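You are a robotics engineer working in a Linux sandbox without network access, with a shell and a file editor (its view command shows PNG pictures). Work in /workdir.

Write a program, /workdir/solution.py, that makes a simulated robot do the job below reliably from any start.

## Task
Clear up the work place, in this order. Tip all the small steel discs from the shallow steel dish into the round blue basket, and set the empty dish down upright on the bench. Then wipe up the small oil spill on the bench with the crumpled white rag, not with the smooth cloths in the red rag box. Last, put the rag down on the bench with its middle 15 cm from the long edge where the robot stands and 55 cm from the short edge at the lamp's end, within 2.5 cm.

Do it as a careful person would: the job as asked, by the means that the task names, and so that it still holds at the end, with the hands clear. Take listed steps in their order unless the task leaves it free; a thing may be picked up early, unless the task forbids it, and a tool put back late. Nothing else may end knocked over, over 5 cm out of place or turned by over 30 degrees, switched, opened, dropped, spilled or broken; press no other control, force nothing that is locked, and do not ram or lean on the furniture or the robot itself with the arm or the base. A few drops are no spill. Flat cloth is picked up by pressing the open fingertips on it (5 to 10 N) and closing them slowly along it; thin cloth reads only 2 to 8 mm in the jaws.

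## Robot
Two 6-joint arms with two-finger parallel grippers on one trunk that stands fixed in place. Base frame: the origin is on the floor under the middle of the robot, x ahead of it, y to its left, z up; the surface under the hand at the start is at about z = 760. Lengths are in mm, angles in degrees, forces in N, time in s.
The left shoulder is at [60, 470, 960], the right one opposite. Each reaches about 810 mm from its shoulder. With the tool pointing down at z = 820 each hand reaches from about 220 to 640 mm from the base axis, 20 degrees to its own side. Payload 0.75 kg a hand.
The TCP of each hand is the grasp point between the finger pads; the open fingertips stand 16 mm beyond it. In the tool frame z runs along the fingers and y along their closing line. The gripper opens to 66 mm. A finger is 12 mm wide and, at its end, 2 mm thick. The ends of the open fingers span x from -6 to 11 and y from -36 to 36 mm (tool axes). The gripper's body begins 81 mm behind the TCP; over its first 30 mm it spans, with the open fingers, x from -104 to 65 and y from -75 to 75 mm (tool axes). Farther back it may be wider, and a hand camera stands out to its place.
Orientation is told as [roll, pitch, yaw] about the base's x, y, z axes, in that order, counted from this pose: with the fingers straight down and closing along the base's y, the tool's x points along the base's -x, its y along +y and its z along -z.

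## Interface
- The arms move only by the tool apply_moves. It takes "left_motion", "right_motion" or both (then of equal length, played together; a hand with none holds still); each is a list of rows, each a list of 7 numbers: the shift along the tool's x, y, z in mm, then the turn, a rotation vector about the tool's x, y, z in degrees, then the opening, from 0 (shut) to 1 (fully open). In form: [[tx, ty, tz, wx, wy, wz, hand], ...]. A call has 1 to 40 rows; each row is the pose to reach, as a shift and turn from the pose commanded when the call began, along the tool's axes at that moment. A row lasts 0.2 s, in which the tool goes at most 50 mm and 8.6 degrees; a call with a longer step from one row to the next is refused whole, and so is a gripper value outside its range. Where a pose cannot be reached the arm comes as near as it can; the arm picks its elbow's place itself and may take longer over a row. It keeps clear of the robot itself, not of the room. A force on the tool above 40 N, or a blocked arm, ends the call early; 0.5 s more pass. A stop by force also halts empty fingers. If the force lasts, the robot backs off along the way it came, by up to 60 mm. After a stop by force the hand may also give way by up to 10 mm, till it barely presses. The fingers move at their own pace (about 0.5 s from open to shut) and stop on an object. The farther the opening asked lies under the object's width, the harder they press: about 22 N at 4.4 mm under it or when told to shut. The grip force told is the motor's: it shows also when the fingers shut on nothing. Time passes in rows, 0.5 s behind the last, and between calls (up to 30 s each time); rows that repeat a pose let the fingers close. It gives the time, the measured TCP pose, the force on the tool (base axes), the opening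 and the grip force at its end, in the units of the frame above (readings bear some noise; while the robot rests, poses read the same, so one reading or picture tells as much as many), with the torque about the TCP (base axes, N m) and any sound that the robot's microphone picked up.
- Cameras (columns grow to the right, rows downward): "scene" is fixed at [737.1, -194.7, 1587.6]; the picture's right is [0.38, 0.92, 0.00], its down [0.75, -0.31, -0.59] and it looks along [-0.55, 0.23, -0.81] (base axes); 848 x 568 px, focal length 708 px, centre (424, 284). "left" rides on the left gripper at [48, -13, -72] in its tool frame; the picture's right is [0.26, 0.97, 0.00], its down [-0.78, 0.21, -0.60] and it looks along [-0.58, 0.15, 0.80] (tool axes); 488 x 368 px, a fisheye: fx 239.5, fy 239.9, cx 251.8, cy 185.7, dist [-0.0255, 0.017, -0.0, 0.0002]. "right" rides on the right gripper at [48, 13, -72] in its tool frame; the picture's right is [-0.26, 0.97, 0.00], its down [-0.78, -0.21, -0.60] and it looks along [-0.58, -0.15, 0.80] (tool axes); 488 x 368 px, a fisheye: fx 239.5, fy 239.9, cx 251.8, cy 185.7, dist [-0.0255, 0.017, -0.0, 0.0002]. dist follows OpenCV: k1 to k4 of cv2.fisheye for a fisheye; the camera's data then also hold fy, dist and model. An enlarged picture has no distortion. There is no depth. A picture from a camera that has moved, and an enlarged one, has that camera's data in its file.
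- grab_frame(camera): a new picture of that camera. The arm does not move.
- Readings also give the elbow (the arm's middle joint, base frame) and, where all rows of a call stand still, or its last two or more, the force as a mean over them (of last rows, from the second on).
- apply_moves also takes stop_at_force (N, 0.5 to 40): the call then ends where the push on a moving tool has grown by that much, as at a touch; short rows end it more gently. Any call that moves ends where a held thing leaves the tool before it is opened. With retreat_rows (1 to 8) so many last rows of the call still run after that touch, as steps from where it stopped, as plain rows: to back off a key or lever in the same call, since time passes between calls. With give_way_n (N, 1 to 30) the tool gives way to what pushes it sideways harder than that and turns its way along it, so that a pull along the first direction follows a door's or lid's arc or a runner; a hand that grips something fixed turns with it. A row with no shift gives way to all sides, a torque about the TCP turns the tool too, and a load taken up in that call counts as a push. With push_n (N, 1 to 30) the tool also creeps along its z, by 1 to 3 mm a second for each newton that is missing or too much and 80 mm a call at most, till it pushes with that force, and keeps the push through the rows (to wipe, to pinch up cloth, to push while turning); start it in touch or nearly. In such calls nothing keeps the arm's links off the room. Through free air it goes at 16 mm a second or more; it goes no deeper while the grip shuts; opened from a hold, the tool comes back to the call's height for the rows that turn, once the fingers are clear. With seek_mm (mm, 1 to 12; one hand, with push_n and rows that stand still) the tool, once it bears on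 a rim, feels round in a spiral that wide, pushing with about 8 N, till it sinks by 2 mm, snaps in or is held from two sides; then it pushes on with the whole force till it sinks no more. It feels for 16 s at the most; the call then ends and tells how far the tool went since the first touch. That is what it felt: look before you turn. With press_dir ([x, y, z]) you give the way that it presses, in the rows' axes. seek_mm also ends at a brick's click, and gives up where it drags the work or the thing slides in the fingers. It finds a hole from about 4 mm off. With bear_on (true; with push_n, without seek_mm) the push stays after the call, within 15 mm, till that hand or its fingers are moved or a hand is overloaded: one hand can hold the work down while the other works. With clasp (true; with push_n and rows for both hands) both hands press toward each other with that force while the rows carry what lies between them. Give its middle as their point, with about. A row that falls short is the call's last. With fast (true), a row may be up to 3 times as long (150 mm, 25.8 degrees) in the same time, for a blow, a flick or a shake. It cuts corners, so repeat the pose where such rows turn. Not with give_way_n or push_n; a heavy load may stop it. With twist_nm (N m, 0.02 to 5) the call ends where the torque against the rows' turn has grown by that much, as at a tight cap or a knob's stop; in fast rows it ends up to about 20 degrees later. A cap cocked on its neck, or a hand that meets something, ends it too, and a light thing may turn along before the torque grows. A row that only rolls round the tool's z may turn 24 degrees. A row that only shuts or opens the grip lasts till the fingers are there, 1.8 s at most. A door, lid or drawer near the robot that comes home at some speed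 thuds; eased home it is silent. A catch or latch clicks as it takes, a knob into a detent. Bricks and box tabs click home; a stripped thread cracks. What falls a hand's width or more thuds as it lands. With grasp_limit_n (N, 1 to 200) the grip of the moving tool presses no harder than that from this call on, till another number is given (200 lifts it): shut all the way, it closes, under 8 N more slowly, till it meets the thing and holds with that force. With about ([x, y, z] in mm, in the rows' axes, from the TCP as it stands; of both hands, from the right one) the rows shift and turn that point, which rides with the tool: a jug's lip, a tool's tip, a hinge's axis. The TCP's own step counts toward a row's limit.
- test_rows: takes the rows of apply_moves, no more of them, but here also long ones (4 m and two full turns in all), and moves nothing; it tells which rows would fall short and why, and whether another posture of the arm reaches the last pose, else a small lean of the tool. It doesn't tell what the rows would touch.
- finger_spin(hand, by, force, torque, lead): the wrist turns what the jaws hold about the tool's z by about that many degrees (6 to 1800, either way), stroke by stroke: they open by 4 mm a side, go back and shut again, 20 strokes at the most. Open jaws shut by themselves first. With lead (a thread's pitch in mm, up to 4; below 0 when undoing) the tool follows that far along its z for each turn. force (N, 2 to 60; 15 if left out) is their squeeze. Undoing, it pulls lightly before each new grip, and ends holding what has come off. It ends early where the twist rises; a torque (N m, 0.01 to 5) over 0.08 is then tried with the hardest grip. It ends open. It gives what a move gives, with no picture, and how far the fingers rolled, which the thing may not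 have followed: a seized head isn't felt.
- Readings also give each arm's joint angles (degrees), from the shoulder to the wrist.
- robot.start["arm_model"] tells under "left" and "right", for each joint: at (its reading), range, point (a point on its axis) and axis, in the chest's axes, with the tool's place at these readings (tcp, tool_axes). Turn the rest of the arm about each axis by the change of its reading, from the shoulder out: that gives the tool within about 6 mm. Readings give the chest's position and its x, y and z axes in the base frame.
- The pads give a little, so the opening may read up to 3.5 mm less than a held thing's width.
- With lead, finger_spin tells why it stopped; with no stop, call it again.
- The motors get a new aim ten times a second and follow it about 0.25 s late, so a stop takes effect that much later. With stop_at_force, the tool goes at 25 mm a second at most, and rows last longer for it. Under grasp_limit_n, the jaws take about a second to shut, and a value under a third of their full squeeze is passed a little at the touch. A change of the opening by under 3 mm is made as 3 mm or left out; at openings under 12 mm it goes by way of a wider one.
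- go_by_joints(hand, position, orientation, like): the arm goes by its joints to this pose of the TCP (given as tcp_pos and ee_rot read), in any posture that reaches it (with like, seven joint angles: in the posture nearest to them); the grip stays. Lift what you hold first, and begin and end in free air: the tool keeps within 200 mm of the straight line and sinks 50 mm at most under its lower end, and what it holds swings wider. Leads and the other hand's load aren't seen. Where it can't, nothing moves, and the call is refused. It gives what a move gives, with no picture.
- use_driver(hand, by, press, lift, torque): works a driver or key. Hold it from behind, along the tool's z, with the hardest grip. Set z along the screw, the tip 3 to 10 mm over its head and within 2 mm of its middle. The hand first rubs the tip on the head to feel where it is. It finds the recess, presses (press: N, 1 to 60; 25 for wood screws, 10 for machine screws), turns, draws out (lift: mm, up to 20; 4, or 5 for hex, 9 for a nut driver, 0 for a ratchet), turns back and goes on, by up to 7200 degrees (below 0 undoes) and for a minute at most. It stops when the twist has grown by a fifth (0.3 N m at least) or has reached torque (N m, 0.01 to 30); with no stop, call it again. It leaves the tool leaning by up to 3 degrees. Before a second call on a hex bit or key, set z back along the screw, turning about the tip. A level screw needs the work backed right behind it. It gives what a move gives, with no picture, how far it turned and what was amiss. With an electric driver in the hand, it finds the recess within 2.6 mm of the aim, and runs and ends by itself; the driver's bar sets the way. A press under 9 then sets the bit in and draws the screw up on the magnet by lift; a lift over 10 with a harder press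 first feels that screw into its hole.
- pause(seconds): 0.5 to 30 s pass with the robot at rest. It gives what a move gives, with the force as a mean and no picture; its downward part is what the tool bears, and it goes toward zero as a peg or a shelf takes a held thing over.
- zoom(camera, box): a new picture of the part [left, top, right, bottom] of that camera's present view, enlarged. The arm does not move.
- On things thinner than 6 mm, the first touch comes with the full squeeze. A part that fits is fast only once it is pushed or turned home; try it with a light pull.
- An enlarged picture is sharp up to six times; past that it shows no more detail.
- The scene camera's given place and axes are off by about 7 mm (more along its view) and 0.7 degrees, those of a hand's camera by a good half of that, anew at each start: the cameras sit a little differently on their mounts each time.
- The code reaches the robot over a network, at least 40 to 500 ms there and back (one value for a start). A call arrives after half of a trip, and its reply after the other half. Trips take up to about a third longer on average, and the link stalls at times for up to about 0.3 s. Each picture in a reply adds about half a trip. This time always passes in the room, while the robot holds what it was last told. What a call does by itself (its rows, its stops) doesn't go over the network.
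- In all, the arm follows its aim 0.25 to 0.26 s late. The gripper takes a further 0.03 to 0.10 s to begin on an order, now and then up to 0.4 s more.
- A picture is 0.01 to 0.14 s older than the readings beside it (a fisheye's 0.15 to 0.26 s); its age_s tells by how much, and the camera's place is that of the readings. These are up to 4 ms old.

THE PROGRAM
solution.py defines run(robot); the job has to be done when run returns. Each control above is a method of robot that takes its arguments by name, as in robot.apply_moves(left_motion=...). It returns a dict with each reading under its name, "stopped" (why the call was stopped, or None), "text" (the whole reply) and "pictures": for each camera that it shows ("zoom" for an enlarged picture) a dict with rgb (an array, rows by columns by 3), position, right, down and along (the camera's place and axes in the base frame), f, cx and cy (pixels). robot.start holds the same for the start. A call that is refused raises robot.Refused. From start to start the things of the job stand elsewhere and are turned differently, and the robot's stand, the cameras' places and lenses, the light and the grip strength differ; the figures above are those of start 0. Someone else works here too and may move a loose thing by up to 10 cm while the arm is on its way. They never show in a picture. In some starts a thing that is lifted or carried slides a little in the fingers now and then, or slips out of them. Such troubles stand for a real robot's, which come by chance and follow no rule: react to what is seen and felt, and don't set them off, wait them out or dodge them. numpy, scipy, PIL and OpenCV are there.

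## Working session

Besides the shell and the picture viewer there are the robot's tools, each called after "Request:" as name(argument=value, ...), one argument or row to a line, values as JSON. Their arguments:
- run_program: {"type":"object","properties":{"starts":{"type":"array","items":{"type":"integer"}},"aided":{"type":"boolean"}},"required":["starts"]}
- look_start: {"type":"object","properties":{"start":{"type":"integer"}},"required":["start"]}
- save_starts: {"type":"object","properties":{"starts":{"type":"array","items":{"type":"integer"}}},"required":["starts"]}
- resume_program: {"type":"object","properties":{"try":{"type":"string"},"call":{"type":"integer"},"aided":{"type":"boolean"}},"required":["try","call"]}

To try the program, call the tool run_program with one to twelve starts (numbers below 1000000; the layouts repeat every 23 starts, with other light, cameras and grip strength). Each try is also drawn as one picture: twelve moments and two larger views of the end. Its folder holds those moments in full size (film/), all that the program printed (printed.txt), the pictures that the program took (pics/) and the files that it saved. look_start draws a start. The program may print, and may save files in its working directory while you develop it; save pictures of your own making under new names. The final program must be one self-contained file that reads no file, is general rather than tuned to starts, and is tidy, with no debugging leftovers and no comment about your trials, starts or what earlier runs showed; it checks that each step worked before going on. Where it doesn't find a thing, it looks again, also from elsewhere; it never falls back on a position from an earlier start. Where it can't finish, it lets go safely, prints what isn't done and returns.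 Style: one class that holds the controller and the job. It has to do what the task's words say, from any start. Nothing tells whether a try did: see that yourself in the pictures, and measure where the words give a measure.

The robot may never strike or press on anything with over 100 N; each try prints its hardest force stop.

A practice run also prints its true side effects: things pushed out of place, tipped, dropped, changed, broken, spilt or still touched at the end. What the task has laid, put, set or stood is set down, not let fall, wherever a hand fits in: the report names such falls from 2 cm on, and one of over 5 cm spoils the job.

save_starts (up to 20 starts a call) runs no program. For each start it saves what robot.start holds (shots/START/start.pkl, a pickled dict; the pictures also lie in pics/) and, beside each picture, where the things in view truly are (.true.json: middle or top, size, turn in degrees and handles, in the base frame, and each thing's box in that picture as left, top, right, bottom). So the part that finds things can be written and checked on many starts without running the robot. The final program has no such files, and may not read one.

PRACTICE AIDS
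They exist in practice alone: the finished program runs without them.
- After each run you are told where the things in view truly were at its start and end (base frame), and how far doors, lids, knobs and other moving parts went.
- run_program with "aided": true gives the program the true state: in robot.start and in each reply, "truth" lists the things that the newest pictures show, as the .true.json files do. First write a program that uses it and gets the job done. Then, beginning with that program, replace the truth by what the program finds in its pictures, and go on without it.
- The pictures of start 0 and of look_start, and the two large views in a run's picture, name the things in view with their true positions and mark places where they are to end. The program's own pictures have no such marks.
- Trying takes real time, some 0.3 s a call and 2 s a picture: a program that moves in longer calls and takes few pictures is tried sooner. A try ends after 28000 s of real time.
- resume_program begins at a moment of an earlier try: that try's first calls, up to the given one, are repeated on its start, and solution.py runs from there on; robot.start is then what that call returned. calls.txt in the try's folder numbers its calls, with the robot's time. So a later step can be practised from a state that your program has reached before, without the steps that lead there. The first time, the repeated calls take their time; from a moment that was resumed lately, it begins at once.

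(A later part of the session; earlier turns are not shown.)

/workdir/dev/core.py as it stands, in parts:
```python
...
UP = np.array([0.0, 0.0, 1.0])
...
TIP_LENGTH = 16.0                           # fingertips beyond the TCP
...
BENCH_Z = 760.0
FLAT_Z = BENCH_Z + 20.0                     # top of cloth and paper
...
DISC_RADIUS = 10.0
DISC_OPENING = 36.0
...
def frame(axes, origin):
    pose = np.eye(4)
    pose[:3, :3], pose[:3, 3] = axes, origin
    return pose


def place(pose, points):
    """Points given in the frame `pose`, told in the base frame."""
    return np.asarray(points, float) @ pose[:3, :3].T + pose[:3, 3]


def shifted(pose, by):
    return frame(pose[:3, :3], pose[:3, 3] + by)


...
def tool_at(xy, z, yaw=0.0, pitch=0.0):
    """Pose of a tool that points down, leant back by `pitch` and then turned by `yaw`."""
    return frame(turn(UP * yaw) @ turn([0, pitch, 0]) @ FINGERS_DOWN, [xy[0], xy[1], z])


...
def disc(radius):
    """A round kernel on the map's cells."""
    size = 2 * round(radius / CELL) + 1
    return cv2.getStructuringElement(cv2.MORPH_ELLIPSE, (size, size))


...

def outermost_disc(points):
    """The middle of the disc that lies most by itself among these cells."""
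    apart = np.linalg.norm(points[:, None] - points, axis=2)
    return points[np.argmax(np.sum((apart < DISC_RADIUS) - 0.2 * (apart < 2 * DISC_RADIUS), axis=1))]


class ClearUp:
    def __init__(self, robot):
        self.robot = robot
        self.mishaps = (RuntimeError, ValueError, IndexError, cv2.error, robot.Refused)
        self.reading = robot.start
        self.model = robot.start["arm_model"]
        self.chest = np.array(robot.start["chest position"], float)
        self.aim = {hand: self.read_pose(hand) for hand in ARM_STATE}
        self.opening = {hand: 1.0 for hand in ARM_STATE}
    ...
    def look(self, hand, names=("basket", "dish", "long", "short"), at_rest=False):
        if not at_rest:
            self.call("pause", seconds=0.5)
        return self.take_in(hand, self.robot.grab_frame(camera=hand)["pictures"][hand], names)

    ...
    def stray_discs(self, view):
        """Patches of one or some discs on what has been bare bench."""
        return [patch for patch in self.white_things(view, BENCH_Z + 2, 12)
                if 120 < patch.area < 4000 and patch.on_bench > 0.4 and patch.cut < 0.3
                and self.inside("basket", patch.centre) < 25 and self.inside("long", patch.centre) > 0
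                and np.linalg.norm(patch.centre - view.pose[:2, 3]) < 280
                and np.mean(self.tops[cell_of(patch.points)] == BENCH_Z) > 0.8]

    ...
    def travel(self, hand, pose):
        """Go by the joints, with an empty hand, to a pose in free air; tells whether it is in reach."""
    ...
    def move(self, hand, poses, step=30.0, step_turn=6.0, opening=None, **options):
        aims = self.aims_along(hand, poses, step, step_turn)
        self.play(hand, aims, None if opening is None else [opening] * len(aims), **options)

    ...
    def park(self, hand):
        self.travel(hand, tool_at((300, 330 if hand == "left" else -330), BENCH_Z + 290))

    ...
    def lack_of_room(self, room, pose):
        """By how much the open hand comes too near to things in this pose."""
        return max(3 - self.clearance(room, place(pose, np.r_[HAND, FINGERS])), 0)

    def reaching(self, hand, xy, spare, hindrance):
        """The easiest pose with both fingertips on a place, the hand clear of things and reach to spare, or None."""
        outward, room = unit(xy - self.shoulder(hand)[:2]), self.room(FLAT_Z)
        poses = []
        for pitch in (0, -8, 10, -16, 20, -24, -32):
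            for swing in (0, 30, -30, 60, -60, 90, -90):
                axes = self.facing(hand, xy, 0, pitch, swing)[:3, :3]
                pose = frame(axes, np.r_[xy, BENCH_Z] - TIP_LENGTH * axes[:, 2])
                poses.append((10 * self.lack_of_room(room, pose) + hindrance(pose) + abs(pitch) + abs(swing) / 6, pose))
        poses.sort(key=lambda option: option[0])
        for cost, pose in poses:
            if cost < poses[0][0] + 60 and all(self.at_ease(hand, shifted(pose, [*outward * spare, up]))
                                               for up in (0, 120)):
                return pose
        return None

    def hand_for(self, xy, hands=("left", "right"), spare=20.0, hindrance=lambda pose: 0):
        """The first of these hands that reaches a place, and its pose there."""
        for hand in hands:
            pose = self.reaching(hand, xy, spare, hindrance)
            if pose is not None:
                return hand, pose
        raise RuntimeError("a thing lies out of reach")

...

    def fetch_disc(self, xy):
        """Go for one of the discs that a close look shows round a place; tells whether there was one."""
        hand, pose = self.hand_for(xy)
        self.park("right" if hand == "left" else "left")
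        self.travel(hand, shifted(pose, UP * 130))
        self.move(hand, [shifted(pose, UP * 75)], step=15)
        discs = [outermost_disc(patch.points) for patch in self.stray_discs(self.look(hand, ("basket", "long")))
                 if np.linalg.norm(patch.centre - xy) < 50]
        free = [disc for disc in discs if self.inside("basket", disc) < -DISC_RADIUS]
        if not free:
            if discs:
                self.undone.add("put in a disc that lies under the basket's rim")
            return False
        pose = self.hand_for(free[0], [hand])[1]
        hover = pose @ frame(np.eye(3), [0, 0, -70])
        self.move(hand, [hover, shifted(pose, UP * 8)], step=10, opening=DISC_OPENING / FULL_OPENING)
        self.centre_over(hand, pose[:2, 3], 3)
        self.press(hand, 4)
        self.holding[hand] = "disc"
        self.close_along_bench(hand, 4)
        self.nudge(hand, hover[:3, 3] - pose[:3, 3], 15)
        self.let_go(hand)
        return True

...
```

```bash
cd /workdir/dev; sed -i 's/Pool(4)/Pool(2)/' t_same.py; OMP_NUM_THREADS=1 timeout 560 python3 t_same.py 019 020 2>&1 | cut -c1-220
```

```text
019_start24 side60 rag(47, 0, 0) spill(61, 0, 0) hoR(64, 0, 0) hoL(-64, 0, 0) goal(-35, 0, 0)
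019_start26 side60 rag(49, 0, 0) spill(62, 0, 0) hoR(95, 0, 0) hoL(-95, 0, 0) goal(-36, 0, 0)
019_start27 side75 rag(50, 0, 0) spill(62, 0, 0) hoR(65, 0, 0) hoL(-65, 0, 0) goal(-36, 0, 0)
019_start29 side90 rag(49, 0, 0) spill(61, 0, 0) hoR(64, 0, 0) hoL(-64, 0, 0) goal(-35, 0, 0)
019_start39 side60 rag(47, 0, 0) spill(62, 0, 0) hoR(65, 0, 0) hoL(-65, 0, 0) goal(-36, 0, 0)
019_start40 side60 rag(49, 0, 0) spill(61, 0, 0) hoR(64, 0, 0) hoL(-64, 0, 0) goal(-36, 0, 0)
019_start41 side105 rag(40, 0, 0) spill(52, 0, 0) hoR(56, 0, 0) hoL(-56, -8, 0) goal(-29, 0, 0)
019_start42 side60 rag(48, 0, 0) spill(59, -8, 0) hoR(58, 0, 0) hoL(-58, 0, 0) goal(-26, 0, 0)
019_start43 side45 rag(52, 0, 0) spill(64, 0, 0) hoR(65, 0, 0) hoL(-64, 0, 0) goal(-29, 0, 0)
019_start44 side90 rag(52, 0, 0) spill(64, 0, 0) hoR(65, 0, 0) hoL(-64, 0, 0) goal(-28, 0, 0)
019_start45 side90 rag(47, 0, 0) spill(61, 0, 0) hoR(65, 0, 0) hoL(-65, 0, 0) goal(-35, 0, 0)
019_start46 side60 rag(50, 0, 0) spill(92, 0, 0) hoR(62, 0, 0) hoL(-66, 0, 0) goal(-36, 0, 0)
020_start1000 side60 rag(49, 0, 0) spill(61, 0, 0) hoR(64, 0, 0) hoL(-64, 0, 0) goal(-36, 0, 0)
020_start123456 side90 rag(44, 0, 0) spill(57, 0, 0) hoR(60, 0, 0) hoL(-60, 0, 0) goal(-31, 0, 0)
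020_start5003 side75 rag(37, 0, 0) spill(52, 0, 0) hoR(55, 0, 0) hoL(-56, -8, 0) goal(-29, 0, 0)
020_start55 side105 rag(47, 0, 0) spill(59, -8, 0) hoR(60, 0, 0) hoL(-58, 0, 0) goal(-25, 0, 0)
020_start58 side75 rag(39, 0, 0) spill(52, 0, 0) hoR(55, 0, 0) hoL(-56, -8, 0) goal(-28, 0, 0)
020_start61 side90 rag(44, 0, 0) spill(57, 0, 0) hoR(60, 0, 0) hoL(-60, 0, 0) goal(-32, 0, 0)
020_start64 side105 rag(40, 0, 0) spill(52, 0, 0) hoR(56, 0, 0) hoL(-56, -8, 0) goal(-29, 0, 0)
020_start65 side60 rag(48, 0, 0) spill(60, -8, 0) hoR(59, 0, 0) hoL(-58, 0, 0) goal(-25, 0, 0)
020_start654321 side60 rag(50, 0, 0) spill(61, 0, 0) hoR(65, 0, 0) hoL(-65, 0, 0) goal(-36, 0, 0)
020_start77777 side90 rag(53, 0, 0) spill(64, 0, 0) hoR(65, 0, 0) hoL(-65, 0, 0) goal(-29, 0, 0)
020_start88 side60 rag(48, 0, 0) spill(59, -8, 0) hoR(58, 0, 0) hoL(-58, 0, 0) goal(-26, 0, 0)
020_start999998 side75 rag(50, 0, 0) spill(62, 0, 0) hoR(95, 0, 0) hoL(-95, 0, 0) goal(-36, 0, 0)
```

```bash
cd /workdir/dev; python3 - <<'E'
s=open('core.py').read()
old=s[s.index('def outermost_disc'):s.index('class ClearUp')]
new='''def discs_among(points):
    """The middles of the discs that these cells show; those that lie most by themselves come first."""
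    apart = np.linalg.norm(points[:, None] - points, axis=2)
    fit = np.sum((apart < DISC_RADIUS) - 0.2 * (apart < 2 * DISC_RADIUS), axis=1)
    return [points[i] for i in np.argsort(-fit) if fit[i] == fit[apart[i] < DISC_RADIUS].max()]


def under_fingertips(points, pose):
    """How many of these cells lie where the fingertips come down beside a disc."""
    tips = place(pose, [[0, side * DISC_OPENING / 2, TIP_LENGTH] for side in (-1, 1)])[:, :2]
    return np.sum(np.linalg.norm(points[:, None] - tips, axis=2) < 7)


'''
s=s.replace(old,new)
old=s[s.index('    def fetch_disc'):s.index('        hover = pose @ frame(np.eye(3), [0, 0, -70])')]
new='''    def disc_grip(self, hand, cells):
        """The pose for one of the discs among these cells that the hand can get at, or None."""
        room = self.room(FLAT_Z)
        for middle in discs_among(cells):
            pose = self.reaching(hand, middle, 0, lambda pose: under_fingertips(cells, pose))
            if pose is not None and not self.lack_of_room(room, pose):
                return pose
        return None

    def fetch_disc(self, xy):
        """Go for one of the discs that a close look shows round a place; tells whether there was one."""
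        hand, pose = self.hand_for(xy)
        self.park("right" if hand == "left" else "left")
        self.travel(hand, shifted(pose, UP * 130))
        self.move(hand, [shifted(pose, UP * 75)], step=15)
        heaps = [patch.points for patch in self.stray_discs(self.look(hand, ("basket", "long")))
                 if np.linalg.norm(patch.centre - xy) < 50]
        if not heaps:
            return False
        pose = self.disc_grip(hand, np.concatenate(heaps))
        if pose is None:
            self.undone.add("put in a disc that the fingers cannot get at")
            return False
'''
s=s.replace(old,new)
open('core.py','w').write(s)
E
awk 'length>120' core.py; cat core.py exp3.py > ../solution.py; python3 -m py_compile ../solution.py; rm -rf ../__pycache__
```

```text
(no output)
```

Request:
run_program(
  starts=[1,4,9,15],
  aided=true,
)

```text
start 1: the program ran to its end; ended at 1074 s after 712 calls; force stops 0; side effects: blue basket was pushed out of place; picture: runs/035_start1/film.png
truly, at the start (base frame, mm): steel sample dish middle [273.0, 178.0, 772.0], turned -14.0 degrees; blue basket middle [445.0, 40.0, 793.0], turned -90.0 degrees; sample disc middle [285.0, 175.0, 765.0], turned 83.0 degrees; sample disc middle [270.0, 190.0, 765.0], turned 83.0 degrees; sample disc middle [265.0, 169.0, 765.0], turned 48.0 degrees; sample disc middle [305.0, 170.0, 765.0], turned 20.0 degrees; sample disc middle [299.0, 198.0, 765.0], turned -7.0 degrees; sample disc middle [274.0, 211.0, 765.0], turned 32.0 degrees; sample disc middle [248.0, 199.0, 765.0], turned 35.0 degrees; sample disc middle [241.0, 171.0, 765.0], turned -8.0 degrees; sample disc middle [258.0, 149.0, 765.0], turned -8.0 degrees; sample disc middle [287.0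, 148.0, 765.0], turned 106.0 degrees; green bench top top [635.0, -650.0, 760.0], turned -90.0 degrees; white rag middle [313.0, -197.0, 768.0], its own corners [[227.0, -219.0, 760.0], [348.0, -282.0, 760.0], [387.0, -169.0, 764.0], [282.0, -105.0, 760.0]], 76% lying open; lamp dimmer middle [582.0, 244.0, 794.0], turned -5.0 degrees; dimmer dial middle [557.0, 136.0, 797.0], turned to 0.0 degrees (shut 0.0, open 270.0)
truly, at the end (base frame, mm): steel sample dish middle [413.0, 436.0, 772.0], turned -22.0 degrees; blue basket middle [474.0, -16.0, 793.0], turned -43.0 degrees; sample disc middle [483.0, -14.0, 770.0], turned 93.0 degrees; sample disc middle [470.0, -12.0, 769.0], turned -179.0 degrees; sample disc middle [211.0, -36.0, 761.0], turned 174.0 degrees; sample disc middle [472.0, -18.0, 772.0], turned -117.0 degrees; sample disc middle [405.0, -18.0, 761.0], turned 164.0 degrees; sample disc middle [474.0, -21.0, 767.0], turned 121.0 degrees; sample disc middle [457.0, -15.0, 766.0], turned -57.0 degrees; sample disc middle [502.0, -18.0, 766.0], turned 135.0 degrees; green bench top top [635.0, -650.0, 760.0], turned -90.0 degrees; white rag middle [313.0, -197.0, 768.0], its own corners [[227.0, -219.0, 760.0], [348.0, -282.0, 760.0], [387.0, -169.0, 764.0], [282.0, -105.0, 760.0]], 76% lying open; steel disc middle [316.0, -377.0, 764.0], turned -14.0 degrees; steel disc middle [320.0, -369.0, 761.0], turned -67.0 degrees; steel disc middle [336.0, -377.0, 764.0], turned 27.0 degrees; steel disc middle [313.0, -390.0, 763.0], turned -11.0 degrees
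truly, parts that move: dimmer dial turns from 0 (shut) to 270 (open) degrees: 0 at the start, 0 to 0 on the way, 0 at the end
Not done: put in a disc that the fingers cannot get at.
tries 49 laid 7 real 1491

start 4: the program ran to its end; ended at 1017 s after 624 calls; force stops 0; side effects: blue basket was pushed out of place; picture: runs/035_start4/film.png
truly, at the start (base frame, mm): steel sample dish middle [308.0, 223.0, 772.0], turned 52.0 degrees; blue basket middle [445.0, 40.0, 793.0], turned -90.0 degrees; sample disc middle [316.0, 233.0, 765.0], turned 149.0 degrees; sample disc middle [296.0, 225.0, 765.0], turned 149.0 degrees; sample disc middle [313.0, 212.0, 765.0], turned 114.0 degrees; sample disc middle [328.0, 249.0, 765.0], turned 86.0 degrees; sample disc middle [300.0, 255.0, 765.0], turned 59.0 degrees; sample disc middle [279.0, 237.0, 765.0], turned 98.0 degrees; sample disc middle [279.0, 208.0, 765.0], turned 101.0 degrees; sample disc middle [301.0, 191.0, 765.0], turned 58.0 degrees; sample disc middle [329.0, 198.0, 765.0], turned 58.0 degrees; sample disc middle [341.0, 223.0, 765.0], turned 172.0 degrees; green bench top top [635.0, -650.0, 760.0], turned -90.0 degrees; white rag middle [313.0, -197.0, 768.0], its own corners [[227.0, -219.0, 760.0], [348.0, -282.0, 760.0], [387.0, -169.0, 764.0], [282.0, -105.0, 760.0]], 76% lying open; dimmer dial middle [557.0, 136.0, 797.0], turned to 0.0 degrees (shut 0.0, open 270.0); small red box middle [594.0, -72.0, 798.0], turned -98.0 degrees
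truly, at the end (base frame, mm): blue basket middle [488.0, -15.0, 793.0], turned -86.0 degrees; sample disc middle [478.0, -2.0, 768.0], turned 131.0 degrees; sample disc middle [487.0, -9.0, 772.0], turned -75.0 degrees; sample disc middle [492.0, -15.0, 769.0], turned 159.0 degrees; sample disc middle [315.0, 258.0, 770.0], turned 98.0 degrees; sample disc middle [492.0, -12.0, 766.0], turned -160.0 degrees; sample disc middle [458.0, 2.0, 765.0], turned -73.0 degrees; sample disc middle [421.0, -24.0, 761.0], turned 41.0 degrees; sample disc middle [475.0, -17.0, 765.0], turned -56.0 degrees; white rag middle [313.0, -197.0, 768.0], its own corners [[227.0, -219.0, 760.0], [348.0, -282.0, 760.0], [387.0, -169.0, 764.0], [282.0, -105.0, 760.0]], 76% lying open; steel disc middle [316.0, -377.0, 764.0], turned -14.0 degrees; steel disc middle [336.0, -377.0, 764.0], turned 27.0 degrees; steel disc middle [320.0, -369.0, 761.0], turned -67.0 degrees; steel disc middle [313.0, -390.0, 763.0], turned -11.0 degrees; steel disc middle [346.0, -364.0, 761.0], turned -9.0 degrees; steel disc middle [303.0, -384.0, 761.0], turned -59.0 degrees
truly, parts that move: dimmer dial turns from 0 (shut) to 270 (open) degrees: 0 at the start, 0 to 0 on the way, 0 at the end
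Not done: put in a disc that the fingers cannot get at.
tries 42 laid 6 real 1480

start 9: the program ran to its end; ended at 613 s after 343 calls; force stops 0; side effects: sample disc is still touched; picture: runs/035_start9/film.png
truly, at the start (base frame, mm): steel sample dish middle [374.0, 263.0, 772.0], turned -146.0 degrees; blue basket middle [495.0, 90.0, 793.0], turned -90.0 degrees; sample disc middle [364.0, 256.0, 765.0], turned -50.0 degrees; sample disc middle [385.0, 258.0, 765.0], turned -49.0 degrees; sample disc middle [373.0, 275.0, 765.0], turned -84.0 degrees; sample disc middle [347.0, 245.0, 765.0], turned -112.0 degrees; sample disc middle [371.0, 230.0, 765.0], turned -140.0 degrees; sample disc middle [398.0, 241.0, 765.0], turned -100.0 degrees; sample disc middle [406.0, 267.0, 765.0], turned -97.0 degrees; sample disc middle [391.0, 291.0, 765.0], turned -141.0 degrees; sample disc middle [362.0, 293.0, 765.0], turned -140.0 degrees; sample disc middle [343.0, 273.0, 765.0], turned -26.0 degrees; green bench top top [685.0, -600.0, 760.0], turned -90.0 degrees; white rag middle [363.0, -147.0, 768.0], its own corners [[277.0, -169.0, 760.0], [399.0, -232.0, 760.0], [437.0, -118.0, 764.0], [332.0, -55.0, 760.0]], 76% lying open; dimmer dial middle [607.0, 186.0, 797.0], turned to 0.0 degrees (shut 0.0, open 270.0); steel disc middle [370.0, -319.0, 761.0], turned -67.0 degrees
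truly, at the end (base frame, mm): steel sample dish middle [465.0, 476.0, 772.0], turned -161.0 degrees; blue basket middle [502.0, 81.0, 793.0], turned -86.0 degrees; sample disc middle [498.0, 78.0, 774.0], turned -152.0 degrees; sample disc middle [426.0, 113.0, 761.0], turned -14.0 degrees; sample disc middle [497.0, 80.0, 771.0], turned -67.0 degrees; sample disc middle [128.0, -11.0, 141.0], turned 62.0 degrees; sample disc middle [495.0, 87.0, 765.0], turned -27.0 degrees; sample disc middle [501.0, 85.0, 768.0], turned -26.0 degrees; sample disc middle [435.0, 53.0, 761.0], turned 153.0 degrees; green bench top top [685.0, -600.0, 760.0], turned -90.0 degrees; white rag middle [363.0, -147.0, 768.0], its own corners [[277.0, -169.0, 760.0], [399.0, -232.0, 760.0], [437.0, -118.0, 764.0], [332.0, -55.0, 760.0]], 76% lying open; steel disc middle [345.0, -351.0, 763.0], turned -57.0 degrees; steel disc middle [353.0, -334.0, 761.0], turned -59.0 degrees; steel disc middle [343.0, -365.0, 761.0], turned -53.0 degrees; steel disc middle [367.0, -327.0, 764.0], turned -14.0 degrees; steel disc middle [363.0, -340.0, 763.0], turned -11.0 degrees
truly, parts that move: dimmer dial turns from 0 (shut) to 270 (open) degrees: 0 at the start, 0 to 0 on the way, 0 at the end
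Not done: put in a disc that the fingers cannot get at.
tries 21 laid 5 real 972

start 15: the program ran to its end; ended at 390 s after 234 calls; force stops 0; side effects: sample disc on the floor; picture: runs/035_start15/film.png
truly, at the start (base frame, mm): steel sample dish middle [421.0, 211.0, 772.0], turned -91.0 degrees; blue basket middle [495.0, 40.0, 793.0], turned -90.0 degrees; sample disc middle [421.0, 199.0, 765.0], turned 6.0 degrees; sample disc middle [432.0, 217.0, 765.0], turned 6.0 degrees; sample disc middle [411.0, 217.0, 765.0], turned -29.0 degrees; sample disc middle [420.0, 178.0, 765.0], turned -57.0 degrees; sample disc middle [446.0, 190.0, 765.0], turned -85.0 degrees; sample disc middle [453.0, 218.0, 765.0], turned -45.0 degrees; sample disc middle [436.0, 240.0, 765.0], turned -42.0 degrees; sample disc middle [407.0, 240.0, 765.0], turned -86.0 degrees; sample disc middle [389.0, 219.0, 765.0], turned -85.0 degrees; sample disc middle [395.0, 191.0, 765.0], turned 29.0 degrees; green bench top top [685.0, -650.0, 760.0], turned -90.0 degrees; white rag middle [363.0, -197.0, 768.0], its own corners [[277.0, -219.0, 760.0], [398.0, -282.0, 760.0], [437.0, -169.0, 764.0], [332.0, -105.0, 760.0]], 76% lying open; steel disc middle [370.0, -369.0, 761.0], turned -67.0 degrees; steel disc middle [366.0, -377.0, 764.0], turned -14.0 degrees
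truly, at the end (base frame, mm): steel sample dish middle [466.0, 430.0, 772.0], turned -100.0 degrees; blue basket middle [500.0, 37.0, 793.0], turned -85.0 degrees; sample disc middle [434.0, -1.0, 761.0], turned 120.0 degrees; sample disc middle [497.0, 36.0, 771.0], turned -127.0 degrees; sample disc middle [440.0, -13.0, 762.0], turned -36.0 degrees; sample disc middle [428.0, 31.0, 761.0], turned 5.0 degrees; sample disc middle [484.0, 47.0, 768.0], turned 130.0 degrees; green bench top top [685.0, -650.0, 760.0], turned -90.0 degrees; white rag middle [363.0, -197.0, 768.0], its own corners [[277.0, -219.0, 760.0], [398.0, -282.0, 760.0], [437.0, -169.0, 764.0], [332.0, -105.0, 760.0]], 76% lying open; steel disc middle [366.0, -377.0, 764.0], turned -14.0 degrees; steel disc middle [353.0, -384.0, 761.0], turned -59.0 degrees; steel disc middle [345.0, -401.0, 763.0], turned -57.0 degrees; steel disc middle [363.0, -390.0, 763.0], turned -11.0 degrees; steel disc middle [370.0, -369.0, 761.0], turned -67.0 degrees; steel disc middle [386.0, -377.0, 764.0], turned 27.0 degrees; steel disc middle [343.0, -415.0, 761.0], turned -53.0 degrees
truly, parts that move: dimmer dial turns from 0 (shut) to 270 (open) degrees: 0 at the start, 0 to 0 on the way, 0 at the end
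Not done: put in a disc that the fingers cannot get at.
tries 12 laid 5 real 624
```

```bash
cd /workdir; cp dev/core_033.py solution.py; for s in 1 4 9 15; do echo == $s; cat runs/035_start$s/log.txt | cut -c1-150; done
```

```text
== 1
MISHAP RuntimeError discs stay beside the basket
left [292.2 124.3 760.7] rel [  0.4   2.5  -0.3 -37.  -60.1  -0.5] roll 0.1 pitch 0.2 w 18.5 True
left [341.6  20.6 759.7] rel [-4.5  1.2 -0.7  6.8  8.7 -4.2] roll 0.5 pitch -7.9 w 18.5 True
left [341.4  20.6 758.9] rel [-4.9  1.3 -1.5 22.9 18.4 -7. ] roll 0.7 pitch -7.6 w 0.0 False
left [343.5  19.1 759. ] rel [-4.7  0.7 -1.4 25.1 19.9 -7. ] roll 0.8 pitch -7.4 w 0.0 False
left [343.6  18.4 758.8] rel [-4.7  0.5 -1.6 25.1 20.7 -7.2] roll 0.9 pitch -7.5 w 0.0 False
left [341.3  16.8 758.8] rel [-8.   0.9 -1.1 22.7 22.2 -7.2] roll 0.4 pitch -7.8 w 0.0 False
left [346.8  14.2 759. ] rel [-2.6  3.7 -1.6 28.1 25.  -7.5] roll 0.6 pitch -7.6 w 0.0 False
left [348.6   5.2 759. ] rel [-3.6  1.7 -1.5 29.8 33.8 -7.7] roll 0.8 pitch -7.7 w 18.5 True
left [364.2  48.9 760.6] rel [-2.6  4.3 -0.4 10.9  6.7 -5.1] roll 0.5 pitch -23.4 w 0.0 False
left [335.7  56.1 759.9] rel [-5.6  3.5 -1.1 13.7  0.9 -3.2] roll -0.2 pitch -0.1 w 0.0 False
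left [337.4  50.  762.5] rel [-2.7  4.7  1.6 11.2 -9.9  1.5] roll 0.2 pitch -0.2 w 0.0 False
left [369.7  35.2 761.6] rel [  1.3   8.    0.1  30.8   4.3 -13.1] roll 0.2 pitch -24.1 w 0.0 False
left [365.7  32.1 762. ] rel [ -2.2   8.9   2.1  29.    8.5 -11.5] roll 0.5 pitch -23.5 w 0.0 False
left [368.4  25.8 762.1] rel [ -1.4   8.9   1.9  33.8  13.1 -13.3] roll 0.4 pitch -23.4 w 0.0 False
left [367.3  21.6 762.3] rel [ -3.2   9.1   2.9  34.8  16.7 -13.8] roll 0.2 pitch -23.7 w 0.0 False
left [340.1  49.7 759.8] rel [ 0.6  3.4 -1.2 15.9 -8.5 -6.3] roll 0.2 pitch -0.2 w 18.5 True
left [311.9  58.7 757.3] rel [ -0.5   3.3  -4.7 -14.5  -6.5  -3.9] roll 0.1 pitch 0.4 w 18.7 True
left [314.1  38.9 759.1] rel [ 3.6  2.  -1.9 -4.1 -2.6 -3. ] roll 0.2 pitch 0.2 w 18.5 True
left [370.1  20.6 760.7] rel [ -2.9   7.4   0.9 -62.6  40.4  21.3] roll 0.4 pitch -23.2 w 0.0 False
left [372.2  16.  760.9] rel [ -3.    7.    0.7 -73.6  40.   14.5] roll -0.1 pitch -15.1 w 0.0 False
left [373.4  16.4 760.8] rel [ -3.    6.5   0.6 -75.8  32.3  15.4] roll 0.4 pitch -15.2 w 0.0 False
left [375.2  13.3 761. ] rel [ -5.    5.3   1.4 -79.7  -8.2  16.9] roll 0.6 pitch -15.6 w 0.0 False
left [379.   12.7 761.5] rel [ -0.6   5.1   0.9 -66.8  32.5  24.2] roll 0.6 pitch -23.3 w 0.0 False
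left [231.9 -32.1 762.5] rel [  2.7  -0.4   0.8  57.8 -77.  -13.6] roll -0.7 pitch -15.6 w 0.0 False
left [234.4 -31.5 762.7] rel [ -1.    0.    2.   55.3 -77.3 -13.2] roll -0.5 pitch -15.7 w 0.0 False
left [230.4 -31.4 762.6] rel [  2.3  -0.8   1.   58.3 -76.2 -14.3] roll -0.4 pitch -15.7 w 0.0 False
left [227.5 -30.2 763.8] rel [  0.7  -0.3   2.7  58.  -74.6 -21.8] roll -0.5 pitch -23.8 w 0.0 False
left [225.4 -32.2 763.6] rel [  1.1  -1.2   2.4  60.1 -76.  -23.1] roll -0.3 pitch -23.7 w 0.0 False
left [223.6 -30.8 763.6] rel [  0.5   0.    2.6  61.1 -74.4 -23.2] roll -0.7 pitch -23.8 w 0.0 False
left [221.5 -31.4 763.7] rel [  1.7  -0.2   2.3  62.8 -74.5 -24.3] roll -0.5 pitch -24.0 w 0.0 False
left [221.3 -30.7 764. ] rel [  0.6  -2.    3.   63.8 -73.1 -23.7] roll -0.7 pitch -23.7 w 0.0 False
left [219.7 -31.5 764.7] rel [  1.5  -0.7   3.5  60.4 -74.5 -32.4] roll -0.4 pitch -31.8 w 0.0 False
left [217.6 -33.  764.8] rel [  2.6  -0.7   2.9  63.2 -74.8 -33.7] roll -0.7 pitch -31.8 w 0.0 False
left [215.3 -35.5 764.5] rel [  2.8  -1.2   2.4  64.3 -77.6 -35.3] roll -0.3 pitch -31.8 w 0.0 False
left [214.4 -36.2 764.5] rel [  1.5  -0.3   3.2  64.8 -78.5 -35.5] roll -0.3 pitch -31.8 w 0.0 False
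left [263.3  57.1 760.3] rel [  1.   -2.8  -0.7 -87.9  60.7  -1. ] roll -0.1 pitch 0.1 w 18.7 True
left [377.3   8.8 760.6] rel [ -2.1   6.7   0.2 -72.8  34.6  14.3] roll 0.5 pitch -15.1 w 0.0 False
left [374.8   6.2 760.6] rel [ -3.4   9.3   0.6 -74.8  29.1  14.8] roll 0.4 pitch -15.1 w 0.0 False
left [378.5   1.2 760.9] rel [ -4.9   7.4   1.4 -76.6  -9.3  15.9] roll 0.5 pitch -15.5 w 0.0 False
left [377.2  -3.5 760.8] rel [ -6.2   8.1   1.6 -78.3  -1.6  16.5] roll 0.7 pitch -15.6 w 0.0 False
left [379.4  -4.2 761.3] rel [ -2.3   7.1   1.4 -63.9  38.1  23. ] roll 0.5 pitch -23.5 w 0.0 False
left [381.2  -4.2 760. ] rel [ -4.1   2.9   0.2 -74.7  -1.4  14.7] roll 0.6 pitch -15.6 w 0.0 False
left [381.6  -4.7 760.6] rel [ -3.6   4.8   1.2 -62.9  41.1  21.3] roll 0.3 pitch -23.1 w 0.0 False
left [380.9  -8.9 760.8] rel [ -4.8   5.7   1.8 -63.9  35.5  21.8] roll 0.2 pitch -23.1 w 0.0 False
left [385.8 -14.5 760.7] rel [ -4.2   4.3   1.6 -66.7  -0.1  23.2] roll 0.6 pitch -23.4 w 0.0 False
left [387.9 -17.2 760.9] rel [ -5.    4.8   2.1 -64.7   2.2  22.7] roll 0.6 pitch -23.6 w 0.0 False
left [391.7 -22.7 761.9] rel [ -4.3   6.4   3.7 -57.9   7.8  31.6] roll -0.6 pitch -32.3 w 0.0 False
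left [396.2 -20.9 761.7] rel [ -3.2   4.6   2.8 -54.5   5.3  28.5] roll 0.5 pitch -31.6 w 0.0 False
left [398.  -23.9 761.8] rel [ -5.1   6.5   4.1 -52.8   6.6  28.1] roll -0.2 pitch -32.1 w 0.0 False
== 4
MISHAP RuntimeError stopped in row 3 (left hand): the held thing left the tool; the commanded pose is now the 
MISHAP RuntimeError stopped in row 3 (left hand): the held thing left the tool; the commanded pose is now the 
left [337.6   2.  763.2] rel [ -0.4  12.    1.4 -14.1  -2.2   3.1] roll 0.7 pitch -7.7 w 0.0 False
left [338.5  -4.2 763. ] rel [-14.1   3.    4.    1.6  19.2   2. ] roll 0.5 pitch -7.7 w 0.0 False
left [321.6   7.1 755.6] rel [-15.3   5.1  -5.5 -27.3   5.2  -7.6] roll 0.8 pitch 0.4 w 18.5 True
left [348.5  30.5 760.3] rel [ -4.2 -10.9  -0.1  -9.   13.2   3.2] roll 0.3 pitch -23.4 w 0.0 False
left [350.4  37.3 759.7] rel [ -8.2   9.4   2.2  -9.3 -14.8   1.4] roll 0.4 pitch -23.6 w 0.0 False
left [347.   32.7 758.6] rel [-12.7  -8.2   0.7 -10.2  13.2   2. ] roll 0.4 pitch -23.5 w 0.0 False
left [337.8  -4.2 756.8] rel [-14.7  -5.9  -2.3 -25.2  -9.7  -1.8] roll 0.4 pitch -8.0 w 0.0 False
left [336.2  -3.  756.9] rel [-16.6  -3.7  -1.8 -35.   -9.8  -0.3] roll 0.3 pitch -8.0 w 0.0 False
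left [335.8   0.2 756.8] rel [-16.6  -6.4  -1.9 -34.   11.2  -0.3] roll 0.2 pitch -8.1 w 0.0 False
left [335.1   2.8 756.8] rel [-16.7  -3.7  -1.9 -33.3   8.6  -0.5] roll 0.2 pitch -8.0 w 0.0 False
left [339.7   5.6 756.9] rel [-12.4  -2.   -2.4 -29.   10.2  -0.9] roll 0.9 pitch -8.1 w 18.7 False
left [363.5   2.3 762. ] rel [-8.8  2.2  3.9  9.7  6.2 -3.1] roll 0.7 pitch -23.7 w 0.0 False
left [366.5 -10.6 761.3] rel [-9.7  3.   6.5 -8.  12.2  4.4] roll 0.7 pitch -31.9 w 0.0 False
left [354.1  36.9 760.5] rel [ -6.4   8.9   2.2 -24.3  -4.    9.8] roll 0.5 pitch -23.3 w 0.0 False
left [349.3  44.  759.7] rel [ -7.    5.6   0.6 -32.8  -8.1   7.4] roll 0.6 pitch -15.0 w 0.0 False
left [344.2  46.9 759.7] rel [ -7.1   8.    0.7 -38.6  -8.3   9. ] roll 0.7 pitch -15.1 w 0.0 False
left [343.8  46.1 759.9] rel [ -7.9   7.1   1.1 -38.4  -7.6   9.3] roll 0.6 pitch -15.3 w 0.0 False
left [348.   44.1 759.7] rel [ -7.    6.5   0.6 -34.   -7.7   7.8] roll 0.4 pitch -15.1 w 0.0 False
left [345.3  48.4 759.6] rel [ -7.2   5.3   0.6 -37.5  11.7   8.9] roll 0.6 pitch -15.2 w 0.0 False
left [366.3  18.  761.6] rel [ -8.2   3.3   5.8  18.3 -11.4 -10.8] roll 0.7 pitch -31.7 w 0.0 False
left [344.6  45.2 759.6] rel [ -6.4   8.5   0.4 -36.7  14.9   8.6] roll 0.5 pitch -15.1 w 0.0 False
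left [340.6  50.9 758.9] rel [ -7.7   6.1  -1.1 -43.6  11.8   3.4] roll 0.5 pitch -7.1 w 18.5 True
left [326.7   4.7 758.5] rel [-19.3   0.3  -2.7 -53.2 -11.7  -3. ] roll 0.6 pitch 0.3 w 18.5 True
left [364.1 -11.5 759.4] rel [-15.2  -4.7   4.9 -17.9  -6.3   5. ] roll 0.4 pitch -23.8 w 0.0 False
left [371.1  35.7 762. ] rel [-10.    8.6   5.5 -15.  -10.9   7.5] roll 0.5 pitch -23.3 w 0.0 False
left [369.2  29.  762.3] rel [-15.4   6.5   8.3 -13.6 -19.4   7.1] roll 0.8 pitch -23.7 w 0.0 False
left [374.3  26.8 759.4] rel [-11.3  12.1   3.2 -16.9  -8.2   5.4] roll 0.6 pitch -23.3 w 0.0 False
left [374.1  20.1 761.1] rel [-16.9   7.4   7.6 -14.3 -17.4   6.2] roll 0.5 pitch -23.4 w 0.0 False
left [365.7 -20.7 758.9] rel [-16.4  -1.    0.1 -17.5  -5.2  -0.9] roll 0.8 pitch -7.7 w 18.9 True
left [375.9  -2.2 760.9] rel [-16.9   5.9   4.7 -19.5  30.8   5.8] roll 0.9 pitch -15.6 w 0.0 False
left [379.5  -6.5 760.8] rel [-15.4   6.4   4.1 -16.4  35.4   4.9] roll 1.0 pitch -15.4 w 0.0 False
left [381.9 -10.  759. ] rel [-15.5   6.    2.3 -14.7  39.1   2.5] roll 0.7 pitch -15.6 w 0.0 False
left [380.4 -12.1 759.2] rel [-17.1   4.9   5.6 -15.5  41.1   5.4] roll 0.7 pitch -23.6 w 0.0 False
left [377.7  24.6 760.3] rel [-12.8  11.5   0.9  -6.6  38.2   0.2] roll 0.2 pitch -7.1 w 18.5 False
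left [388.3  54.5 757.9] rel [ -4.1  11.9  -2.6 -47.5 -26.5   1.4] roll 0.1 pitch -6.7 w 18.7 True
left [385.2 -10.5 760.2] rel [-11.6   8.7   4.2  -5.9  15.5   0.7] roll 0.4 pitch -23.3 w 18.5 True
left [385.7 -18.3 759.5] rel [-14.7   7.3   2.6 -76.   29.3  15.8] roll 0.7 pitch -15.5 w 0.0 False
left [389.5 -22.7 760.3] rel [-13.1   6.7   5.  -68.6  31.7  25. ] roll 0.6 pitch -23.4 w 0.0 False
left [390.9 -24.8 760.3] rel [-14.5   5.7   5.6 -67.3  33.9  24.7] roll 0.8 pitch -23.6 w 0.0 False
left [396.6 -27.8 760.2] rel [-13.    5.8   4.8 -62.4  37.2  22.3] roll 0.6 pitch -23.5 w 0.0 False
left [397.1 -32.8 761.5] rel [-13.7   8.8   9.  -55.3  31.2  30.1] roll -0.2 pitch -31.9 w 0.0 False
left [401.1 -29.2 761.1] rel [-14.    7.    8.8 -52.3  26.9  27.7] roll 0.5 pitch -31.5 w 0.0 False
== 9
left [356.5  98.1 758.3] rel [-3.3  1.2 -3.7  4.9  0.1 -2.7] roll 0.3 pitch 0.4 w 18.8 True
left [394.   96.3 759.4] rel [ -2.2   3.5  -1.3 -10.  -17.1  -0.4] roll 0.2 pitch -7.3 w 18.6 True
left [400.2  34.8 758.8] rel [-4.9  3.  -1.4 -1.6  8.3 -2.9] roll 0.7 pitch -8.1 w 19.0 True
left [415.7  61.7 760.6] rel [-2.4  5.9  0.7 16.3  3.9 -8.6] roll 0.6 pitch -23.6 w 0.0 False
left [418.   56.  761.7] rel [ -2.5   7.5   2.4  23.5   9.4 -14.8] roll 0.4 pitch -31.7 w 0.0 False
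left [422.2  53.5 761.5] rel [ -3.3   6.8   2.7  28.4  12.2 -17.8] roll 0.4 pitch -31.5 w 0.0 False
left [426.7  48.  761.6] rel [ -3.8   8.2   3.2  31.3  18.5 -19.5] roll 0.5 pitch -31.7 w 0.0 False
left [388.9  71.9 759.8] rel [ -3.6   2.6  -2.2   4.1 -12.3  -2.2] roll 0.1 pitch 0.1 w 0.0 False
left [378.5  65.5 757.7] rel [ -4.1   4.   -4.3 -14.7   7.4  -3.3] roll 0.2 pitch 0.1 w 18.7 True
left [388.3  70.4 758. ] rel [ -4.4   3.9  -3.  -43.1 -24.9  -3.2] roll 0.3 pitch 0.1 w 18.5 True
left [412.3 119.  759.2] rel [  1.1   1.2  -2.1 -61.1 -30.5  14.4] roll 0.0 pitch -14.9 w 0.0 False
left [419.5 116.5 759.9] rel [  6.5  -0.7  -2.9 -54.2 -34.   13.4] roll 0.2 pitch -15.1 w 0.0 False
left [416.9 116.6 760.1] rel [  4.1  -1.1  -2.  -56.  -32.3  14.1] roll 0.0 pitch -15.1 w 0.0 False
left [417.5 114.7 759.9] rel [  5.   -2.3  -2.5 -54.6 -31.   13.4] roll 0.1 pitch -15.0 w 0.0 False
left [416.7 113.5 760. ] rel [  3.3  -1.6  -1.9 -54.2 -29.6  13.5] roll 0.1 pitch -15.1 w 0.0 False
left [417.4 110.4 757.9] rel [  4.    1.4  -4.3 -32.1 -50.6   4.9] roll 0.6 pitch -15.2 w 0.0 False
left [417.2 111.6 757.9] rel [  3.1   2.5  -4.  -32.3 -51.9   5. ] roll 0.6 pitch -15.1 w 0.0 False
left [418.7 113.4 758. ] rel [  3.3   1.6  -3.9 -31.2 -54.1   4.7] roll 0.6 pitch -14.9 w 0.0 False
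left [419.  114.5 758.1] rel [  2.4   0.7  -3.6 -30.6 -55.6   5. ] roll 0.4 pitch -15.3 w 0.0 False
left [423.2 112.6 759.2] rel [  3.8   2.3  -3.5 -24.7 -54.9   8.5] roll 0.3 pitch -23.6 w 0.0 False
left [424.2 112.2 759.2] rel [  1.8   2.2  -2.8 -23.7 -54.8   8. ] roll 0.2 pitch -23.4 w 0.0 False
== 15
MISHAP RuntimeError stopped in row 3 (left hand): the held thing left the tool; the commanded pose is now the 
left [411.4  32.2 761.5] rel [  3.7   3.8  -5.2 -10.4  -2.9   4.7] roll 0.5 pitch -31.7 w 0.0 False
left [364.3  20.  761.1] rel [ -5.7  -5.2  -3.9 -15.    3.   -1.9] roll 0.0 pitch 0.0 w 18.4 True
left [376.5  26.2 760.2] rel [ -0.7   2.7  -2.8 -10.2  -3.2  -2.9] roll 0.3 pitch 0.2 w 18.7 True
left [346.6  50.4 758.5] rel [ -5.9  -8.1  -4.6 -15.6  -2.6  -3.5] roll 0.3 pitch -0.1 w 18.7 True
left [351.2  63.4 758.7] rel [-11.2   1.3  -3.4 -25.5  -1.1  -2.5] roll 0.5 pitch 0.4 w 18.4 True
left [362.8  56.2 758.9] rel [-12.    0.6  -2.2 -36.2  -7.3  -3.3] roll 0.4 pitch 0.3 w 18.7 True
left [377.7  27.3 759.9] rel [-14.   -3.7  -1.2 -15.9   6.2  -2.2] roll 0.4 pitch 0.4 w 0.0 False
left [392.   29.3 762. ] rel [ -9.7   2.2   5.3 -21.6  -6.6   9.2] roll 0.4 pitch -23.2 w 0.0 False
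left [398.5  11.5 761.1] rel [-13.   -3.1   2.7 -10.2   9.3   3. ] roll 0.3 pitch -15.7 w 5.8 False
left [411.   -0.3 761.4] rel [-12.1  -1.2   4.6  -9.4  12.1   4.6] roll 0.4 pitch -23.6 w 0.0 False
left [415.7   0.7 761.8] rel [ -9.4   0.9   6.7 -13.8 -11.7   8.1] roll 0.5 pitch -31.6 w 0.0 False
left [417.7  -1.2 760.9] rel [-10.7   0.6   6.5 -14.2 -12.    7.3] roll 0.6 pitch -31.7 w 0.0 False
```

```bash
cd /workdir/dev; python3 - <<'E'
s=open('core.py').read()
s=s.replace('''                pose = frame(axes, np.r_[xy, BENCH_Z] - TIP_LENGTH * axes[:, 2])
                poses.append((10 * self.lack''','''                lowest_corner = [np.clip(-pitch, -4, 9), 0, TIP_LENGTH]
                pose = frame(axes, np.r_[xy, BENCH_Z] - axes @ lowest_corner)
                poses.append((10 * self.lack''')
open('core.py','w').write(s)
import importlib, core, numpy as np
p=core.tool_at((0,0),0,0,-20); print(p[:3,:3].round(2))
E
cat core.py exp3.py > ../solution.py
```

```text
[[-0.94  0.    0.34]
 [ 0.    1.    0.  ]
 [-0.34  0.   -0.94]]
```

Request:
run_program(
  starts=[1,9],
  aided=true,
)

```text
start 1: the program ran to its end; ended at 323 s after 213 calls; force stops 0; side effects: none; picture: runs/036_start1/film.png
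truly, at the start (base frame, mm): steel sample dish middle [273.0, 178.0, 772.0], turned -14.0 degrees; blue basket middle [445.0, 40.0, 793.0], turned -90.0 degrees; sample disc middle [285.0, 175.0, 765.0], turned 83.0 degrees; sample disc middle [270.0, 190.0, 765.0], turned 83.0 degrees; sample disc middle [265.0, 169.0, 765.0], turned 48.0 degrees; sample disc middle [305.0, 170.0, 765.0], turned 20.0 degrees; sample disc middle [299.0, 198.0, 765.0], turned -7.0 degrees; sample disc middle [274.0, 211.0, 765.0], turned 32.0 degrees; sample disc middle [248.0, 199.0, 765.0], turned 35.0 degrees; sample disc middle [241.0, 171.0, 765.0], turned -8.0 degrees; sample disc middle [258.0, 149.0, 765.0], turned -8.0 degrees; sample disc middle [287.0, 148.0, 765.0], turned 106.0 degrees; green bench top top [635.0, -650.0, 760.0], turned -90.0 degrees; white rag middle [313.0, -197.0, 768.0], its own corners [[227.0, -219.0, 760.0], [348.0, -282.0, 760.0], [387.0, -169.0, 764.0], [282.0, -105.0, 760.0]], 76% lying open; lamp dimmer middle [582.0, 244.0, 794.0], turned -5.0 degrees; dimmer dial middle [557.0, 136.0, 797.0], turned to 0.0 degrees (shut 0.0, open 270.0)
truly, at the end (base frame, mm): steel sample dish middle [414.0, 436.0, 772.0], turned -26.0 degrees; blue basket middle [446.0, 39.0, 793.0], turned -89.0 degrees; sample disc middle [423.0, 57.0, 767.0], turned 121.0 degrees; sample disc middle [411.0, -31.0, 761.0], turned 35.0 degrees; sample disc middle [375.0, 18.0, 761.0], turned 24.0 degrees; sample disc middle [449.0, 30.0, 766.0], turned -40.0 degrees; sample disc middle [440.0, 37.0, 771.0], turned -72.0 degrees; sample disc middle [369.0, 64.0, 761.0], turned 153.0 degrees; sample disc middle [432.0, 47.0, 771.0], turned -44.0 degrees; green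 bench top top [635.0, -650.0, 760.0], turned -90.0 degrees; white rag middle [313.0, -197.0, 768.0], its own corners [[227.0, -219.0, 760.0], [348.0, -282.0, 760.0], [387.0, -169.0, 764.0], [282.0, -105.0, 760.0]], 76% lying open; steel disc middle [316.0, -377.0, 764.0], turned -14.0 degrees; steel disc middle [320.0, -369.0, 761.0], turned -67.0 degrees; steel disc middle [336.0, -377.0, 764.0], turned 27.0 degrees; steel disc middle [313.0, -390.0, 763.0], turned -11.0 degrees; steel disc middle [303.0, -384.0, 761.0], turned -59.0 degrees
truly, parts that move: dimmer dial turns from 0 (shut) to 270 (open) degrees: 0 at the start, 0 to 0 on the way, 0 at the end
Not done: put in a disc that the fingers cannot get at.
tries 9 laid 6 real 417

start 9: the program ran to its end; ended at 532 s after 295 calls; force stops 0; side effects: none; picture: runs/036_start9/film.png
truly, at the start (base frame, mm): steel sample dish middle [374.0, 263.0, 772.0], turned -146.0 degrees; blue basket middle [495.0, 90.0, 793.0], turned -90.0 degrees; sample disc middle [364.0, 256.0, 765.0], turned -50.0 degrees; sample disc middle [385.0, 258.0, 765.0], turned -49.0 degrees; sample disc middle [373.0, 275.0, 765.0], turned -84.0 degrees; sample disc middle [347.0, 245.0, 765.0], turned -112.0 degrees; sample disc middle [371.0, 230.0, 765.0], turned -140.0 degrees; sample disc middle [398.0, 241.0, 765.0], turned -100.0 degrees; sample disc middle [406.0, 267.0, 765.0], turned -97.0 degrees; sample disc middle [391.0, 291.0, 765.0], turned -141.0 degrees; sample disc middle [362.0, 293.0, 765.0], turned -140.0 degrees; sample disc middle [343.0, 273.0, 765.0], turned -26.0 degrees; green bench top top [685.0, -600.0, 760.0], turned -90.0 degrees; white rag middle [363.0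, -147.0, 768.0], its own corners [[277.0, -169.0, 760.0], [399.0, -232.0, 760.0], [437.0, -118.0, 764.0], [332.0, -55.0, 760.0]], 76% lying open; dimmer dial middle [607.0, 186.0, 797.0], turned to 0.0 degrees (shut 0.0, open 270.0); steel disc middle [370.0, -319.0, 761.0], turned -67.0 degrees
truly, at the end (base frame, mm): steel sample dish middle [467.0, 474.0, 772.0], turned -156.0 degrees; blue basket middle [488.0, 61.0, 793.0], turned -89.0 degrees; sample disc middle [494.0, 51.0, 767.0], turned 45.0 degrees; sample disc middle [476.0, 70.0, 771.0], turned 149.0 degrees; sample disc middle [498.0, 65.0, 766.0], turned -32.0 degrees; sample disc middle [456.0, 61.0, 765.0], turned -64.0 degrees; sample disc middle [518.0, 44.0, 765.0], turned 92.0 degrees; sample disc middle [381.0, 81.0, 761.0], turned -72.0 degrees; green bench top top [685.0, -600.0, 760.0], turned -90.0 degrees; white rag middle [363.0, -147.0, 768.0], its own corners [[277.0, -169.0, 760.0], [399.0, -232.0, 760.0], [437.0, -118.0, 764.0], [332.0, -55.0, 760.0]], 76% lying open; steel disc middle [345.0, -351.0, 763.0], turned -57.0 degrees; steel disc middle [353.0, -334.0, 761.0], turned -59.0 degrees; steel disc middle [343.0, -365.0, 761.0], turned -53.0 degrees; steel disc middle [367.0, -327.0, 764.0], turned -14.0 degrees; steel disc middle [363.0, -340.0, 763.0], turned -11.0 degrees; steel disc middle [349.0, -374.0, 763.0], turned -39.0 degrees
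truly, parts that move: dimmer dial turns from 0 (shut) to 270 (open) degrees: 0 at the start, 0 to 0 on the way, 0 at the end
Could not make sure that no disc lies beside the basket: stopped in row 5 (left hand): the held thing left the tool; the commanded pose is now the measured one.
Not done: make sure that no disc lies beside the basket; put in a disc that the fingers cannot get at.
tries 15 laid 7 real 637
```

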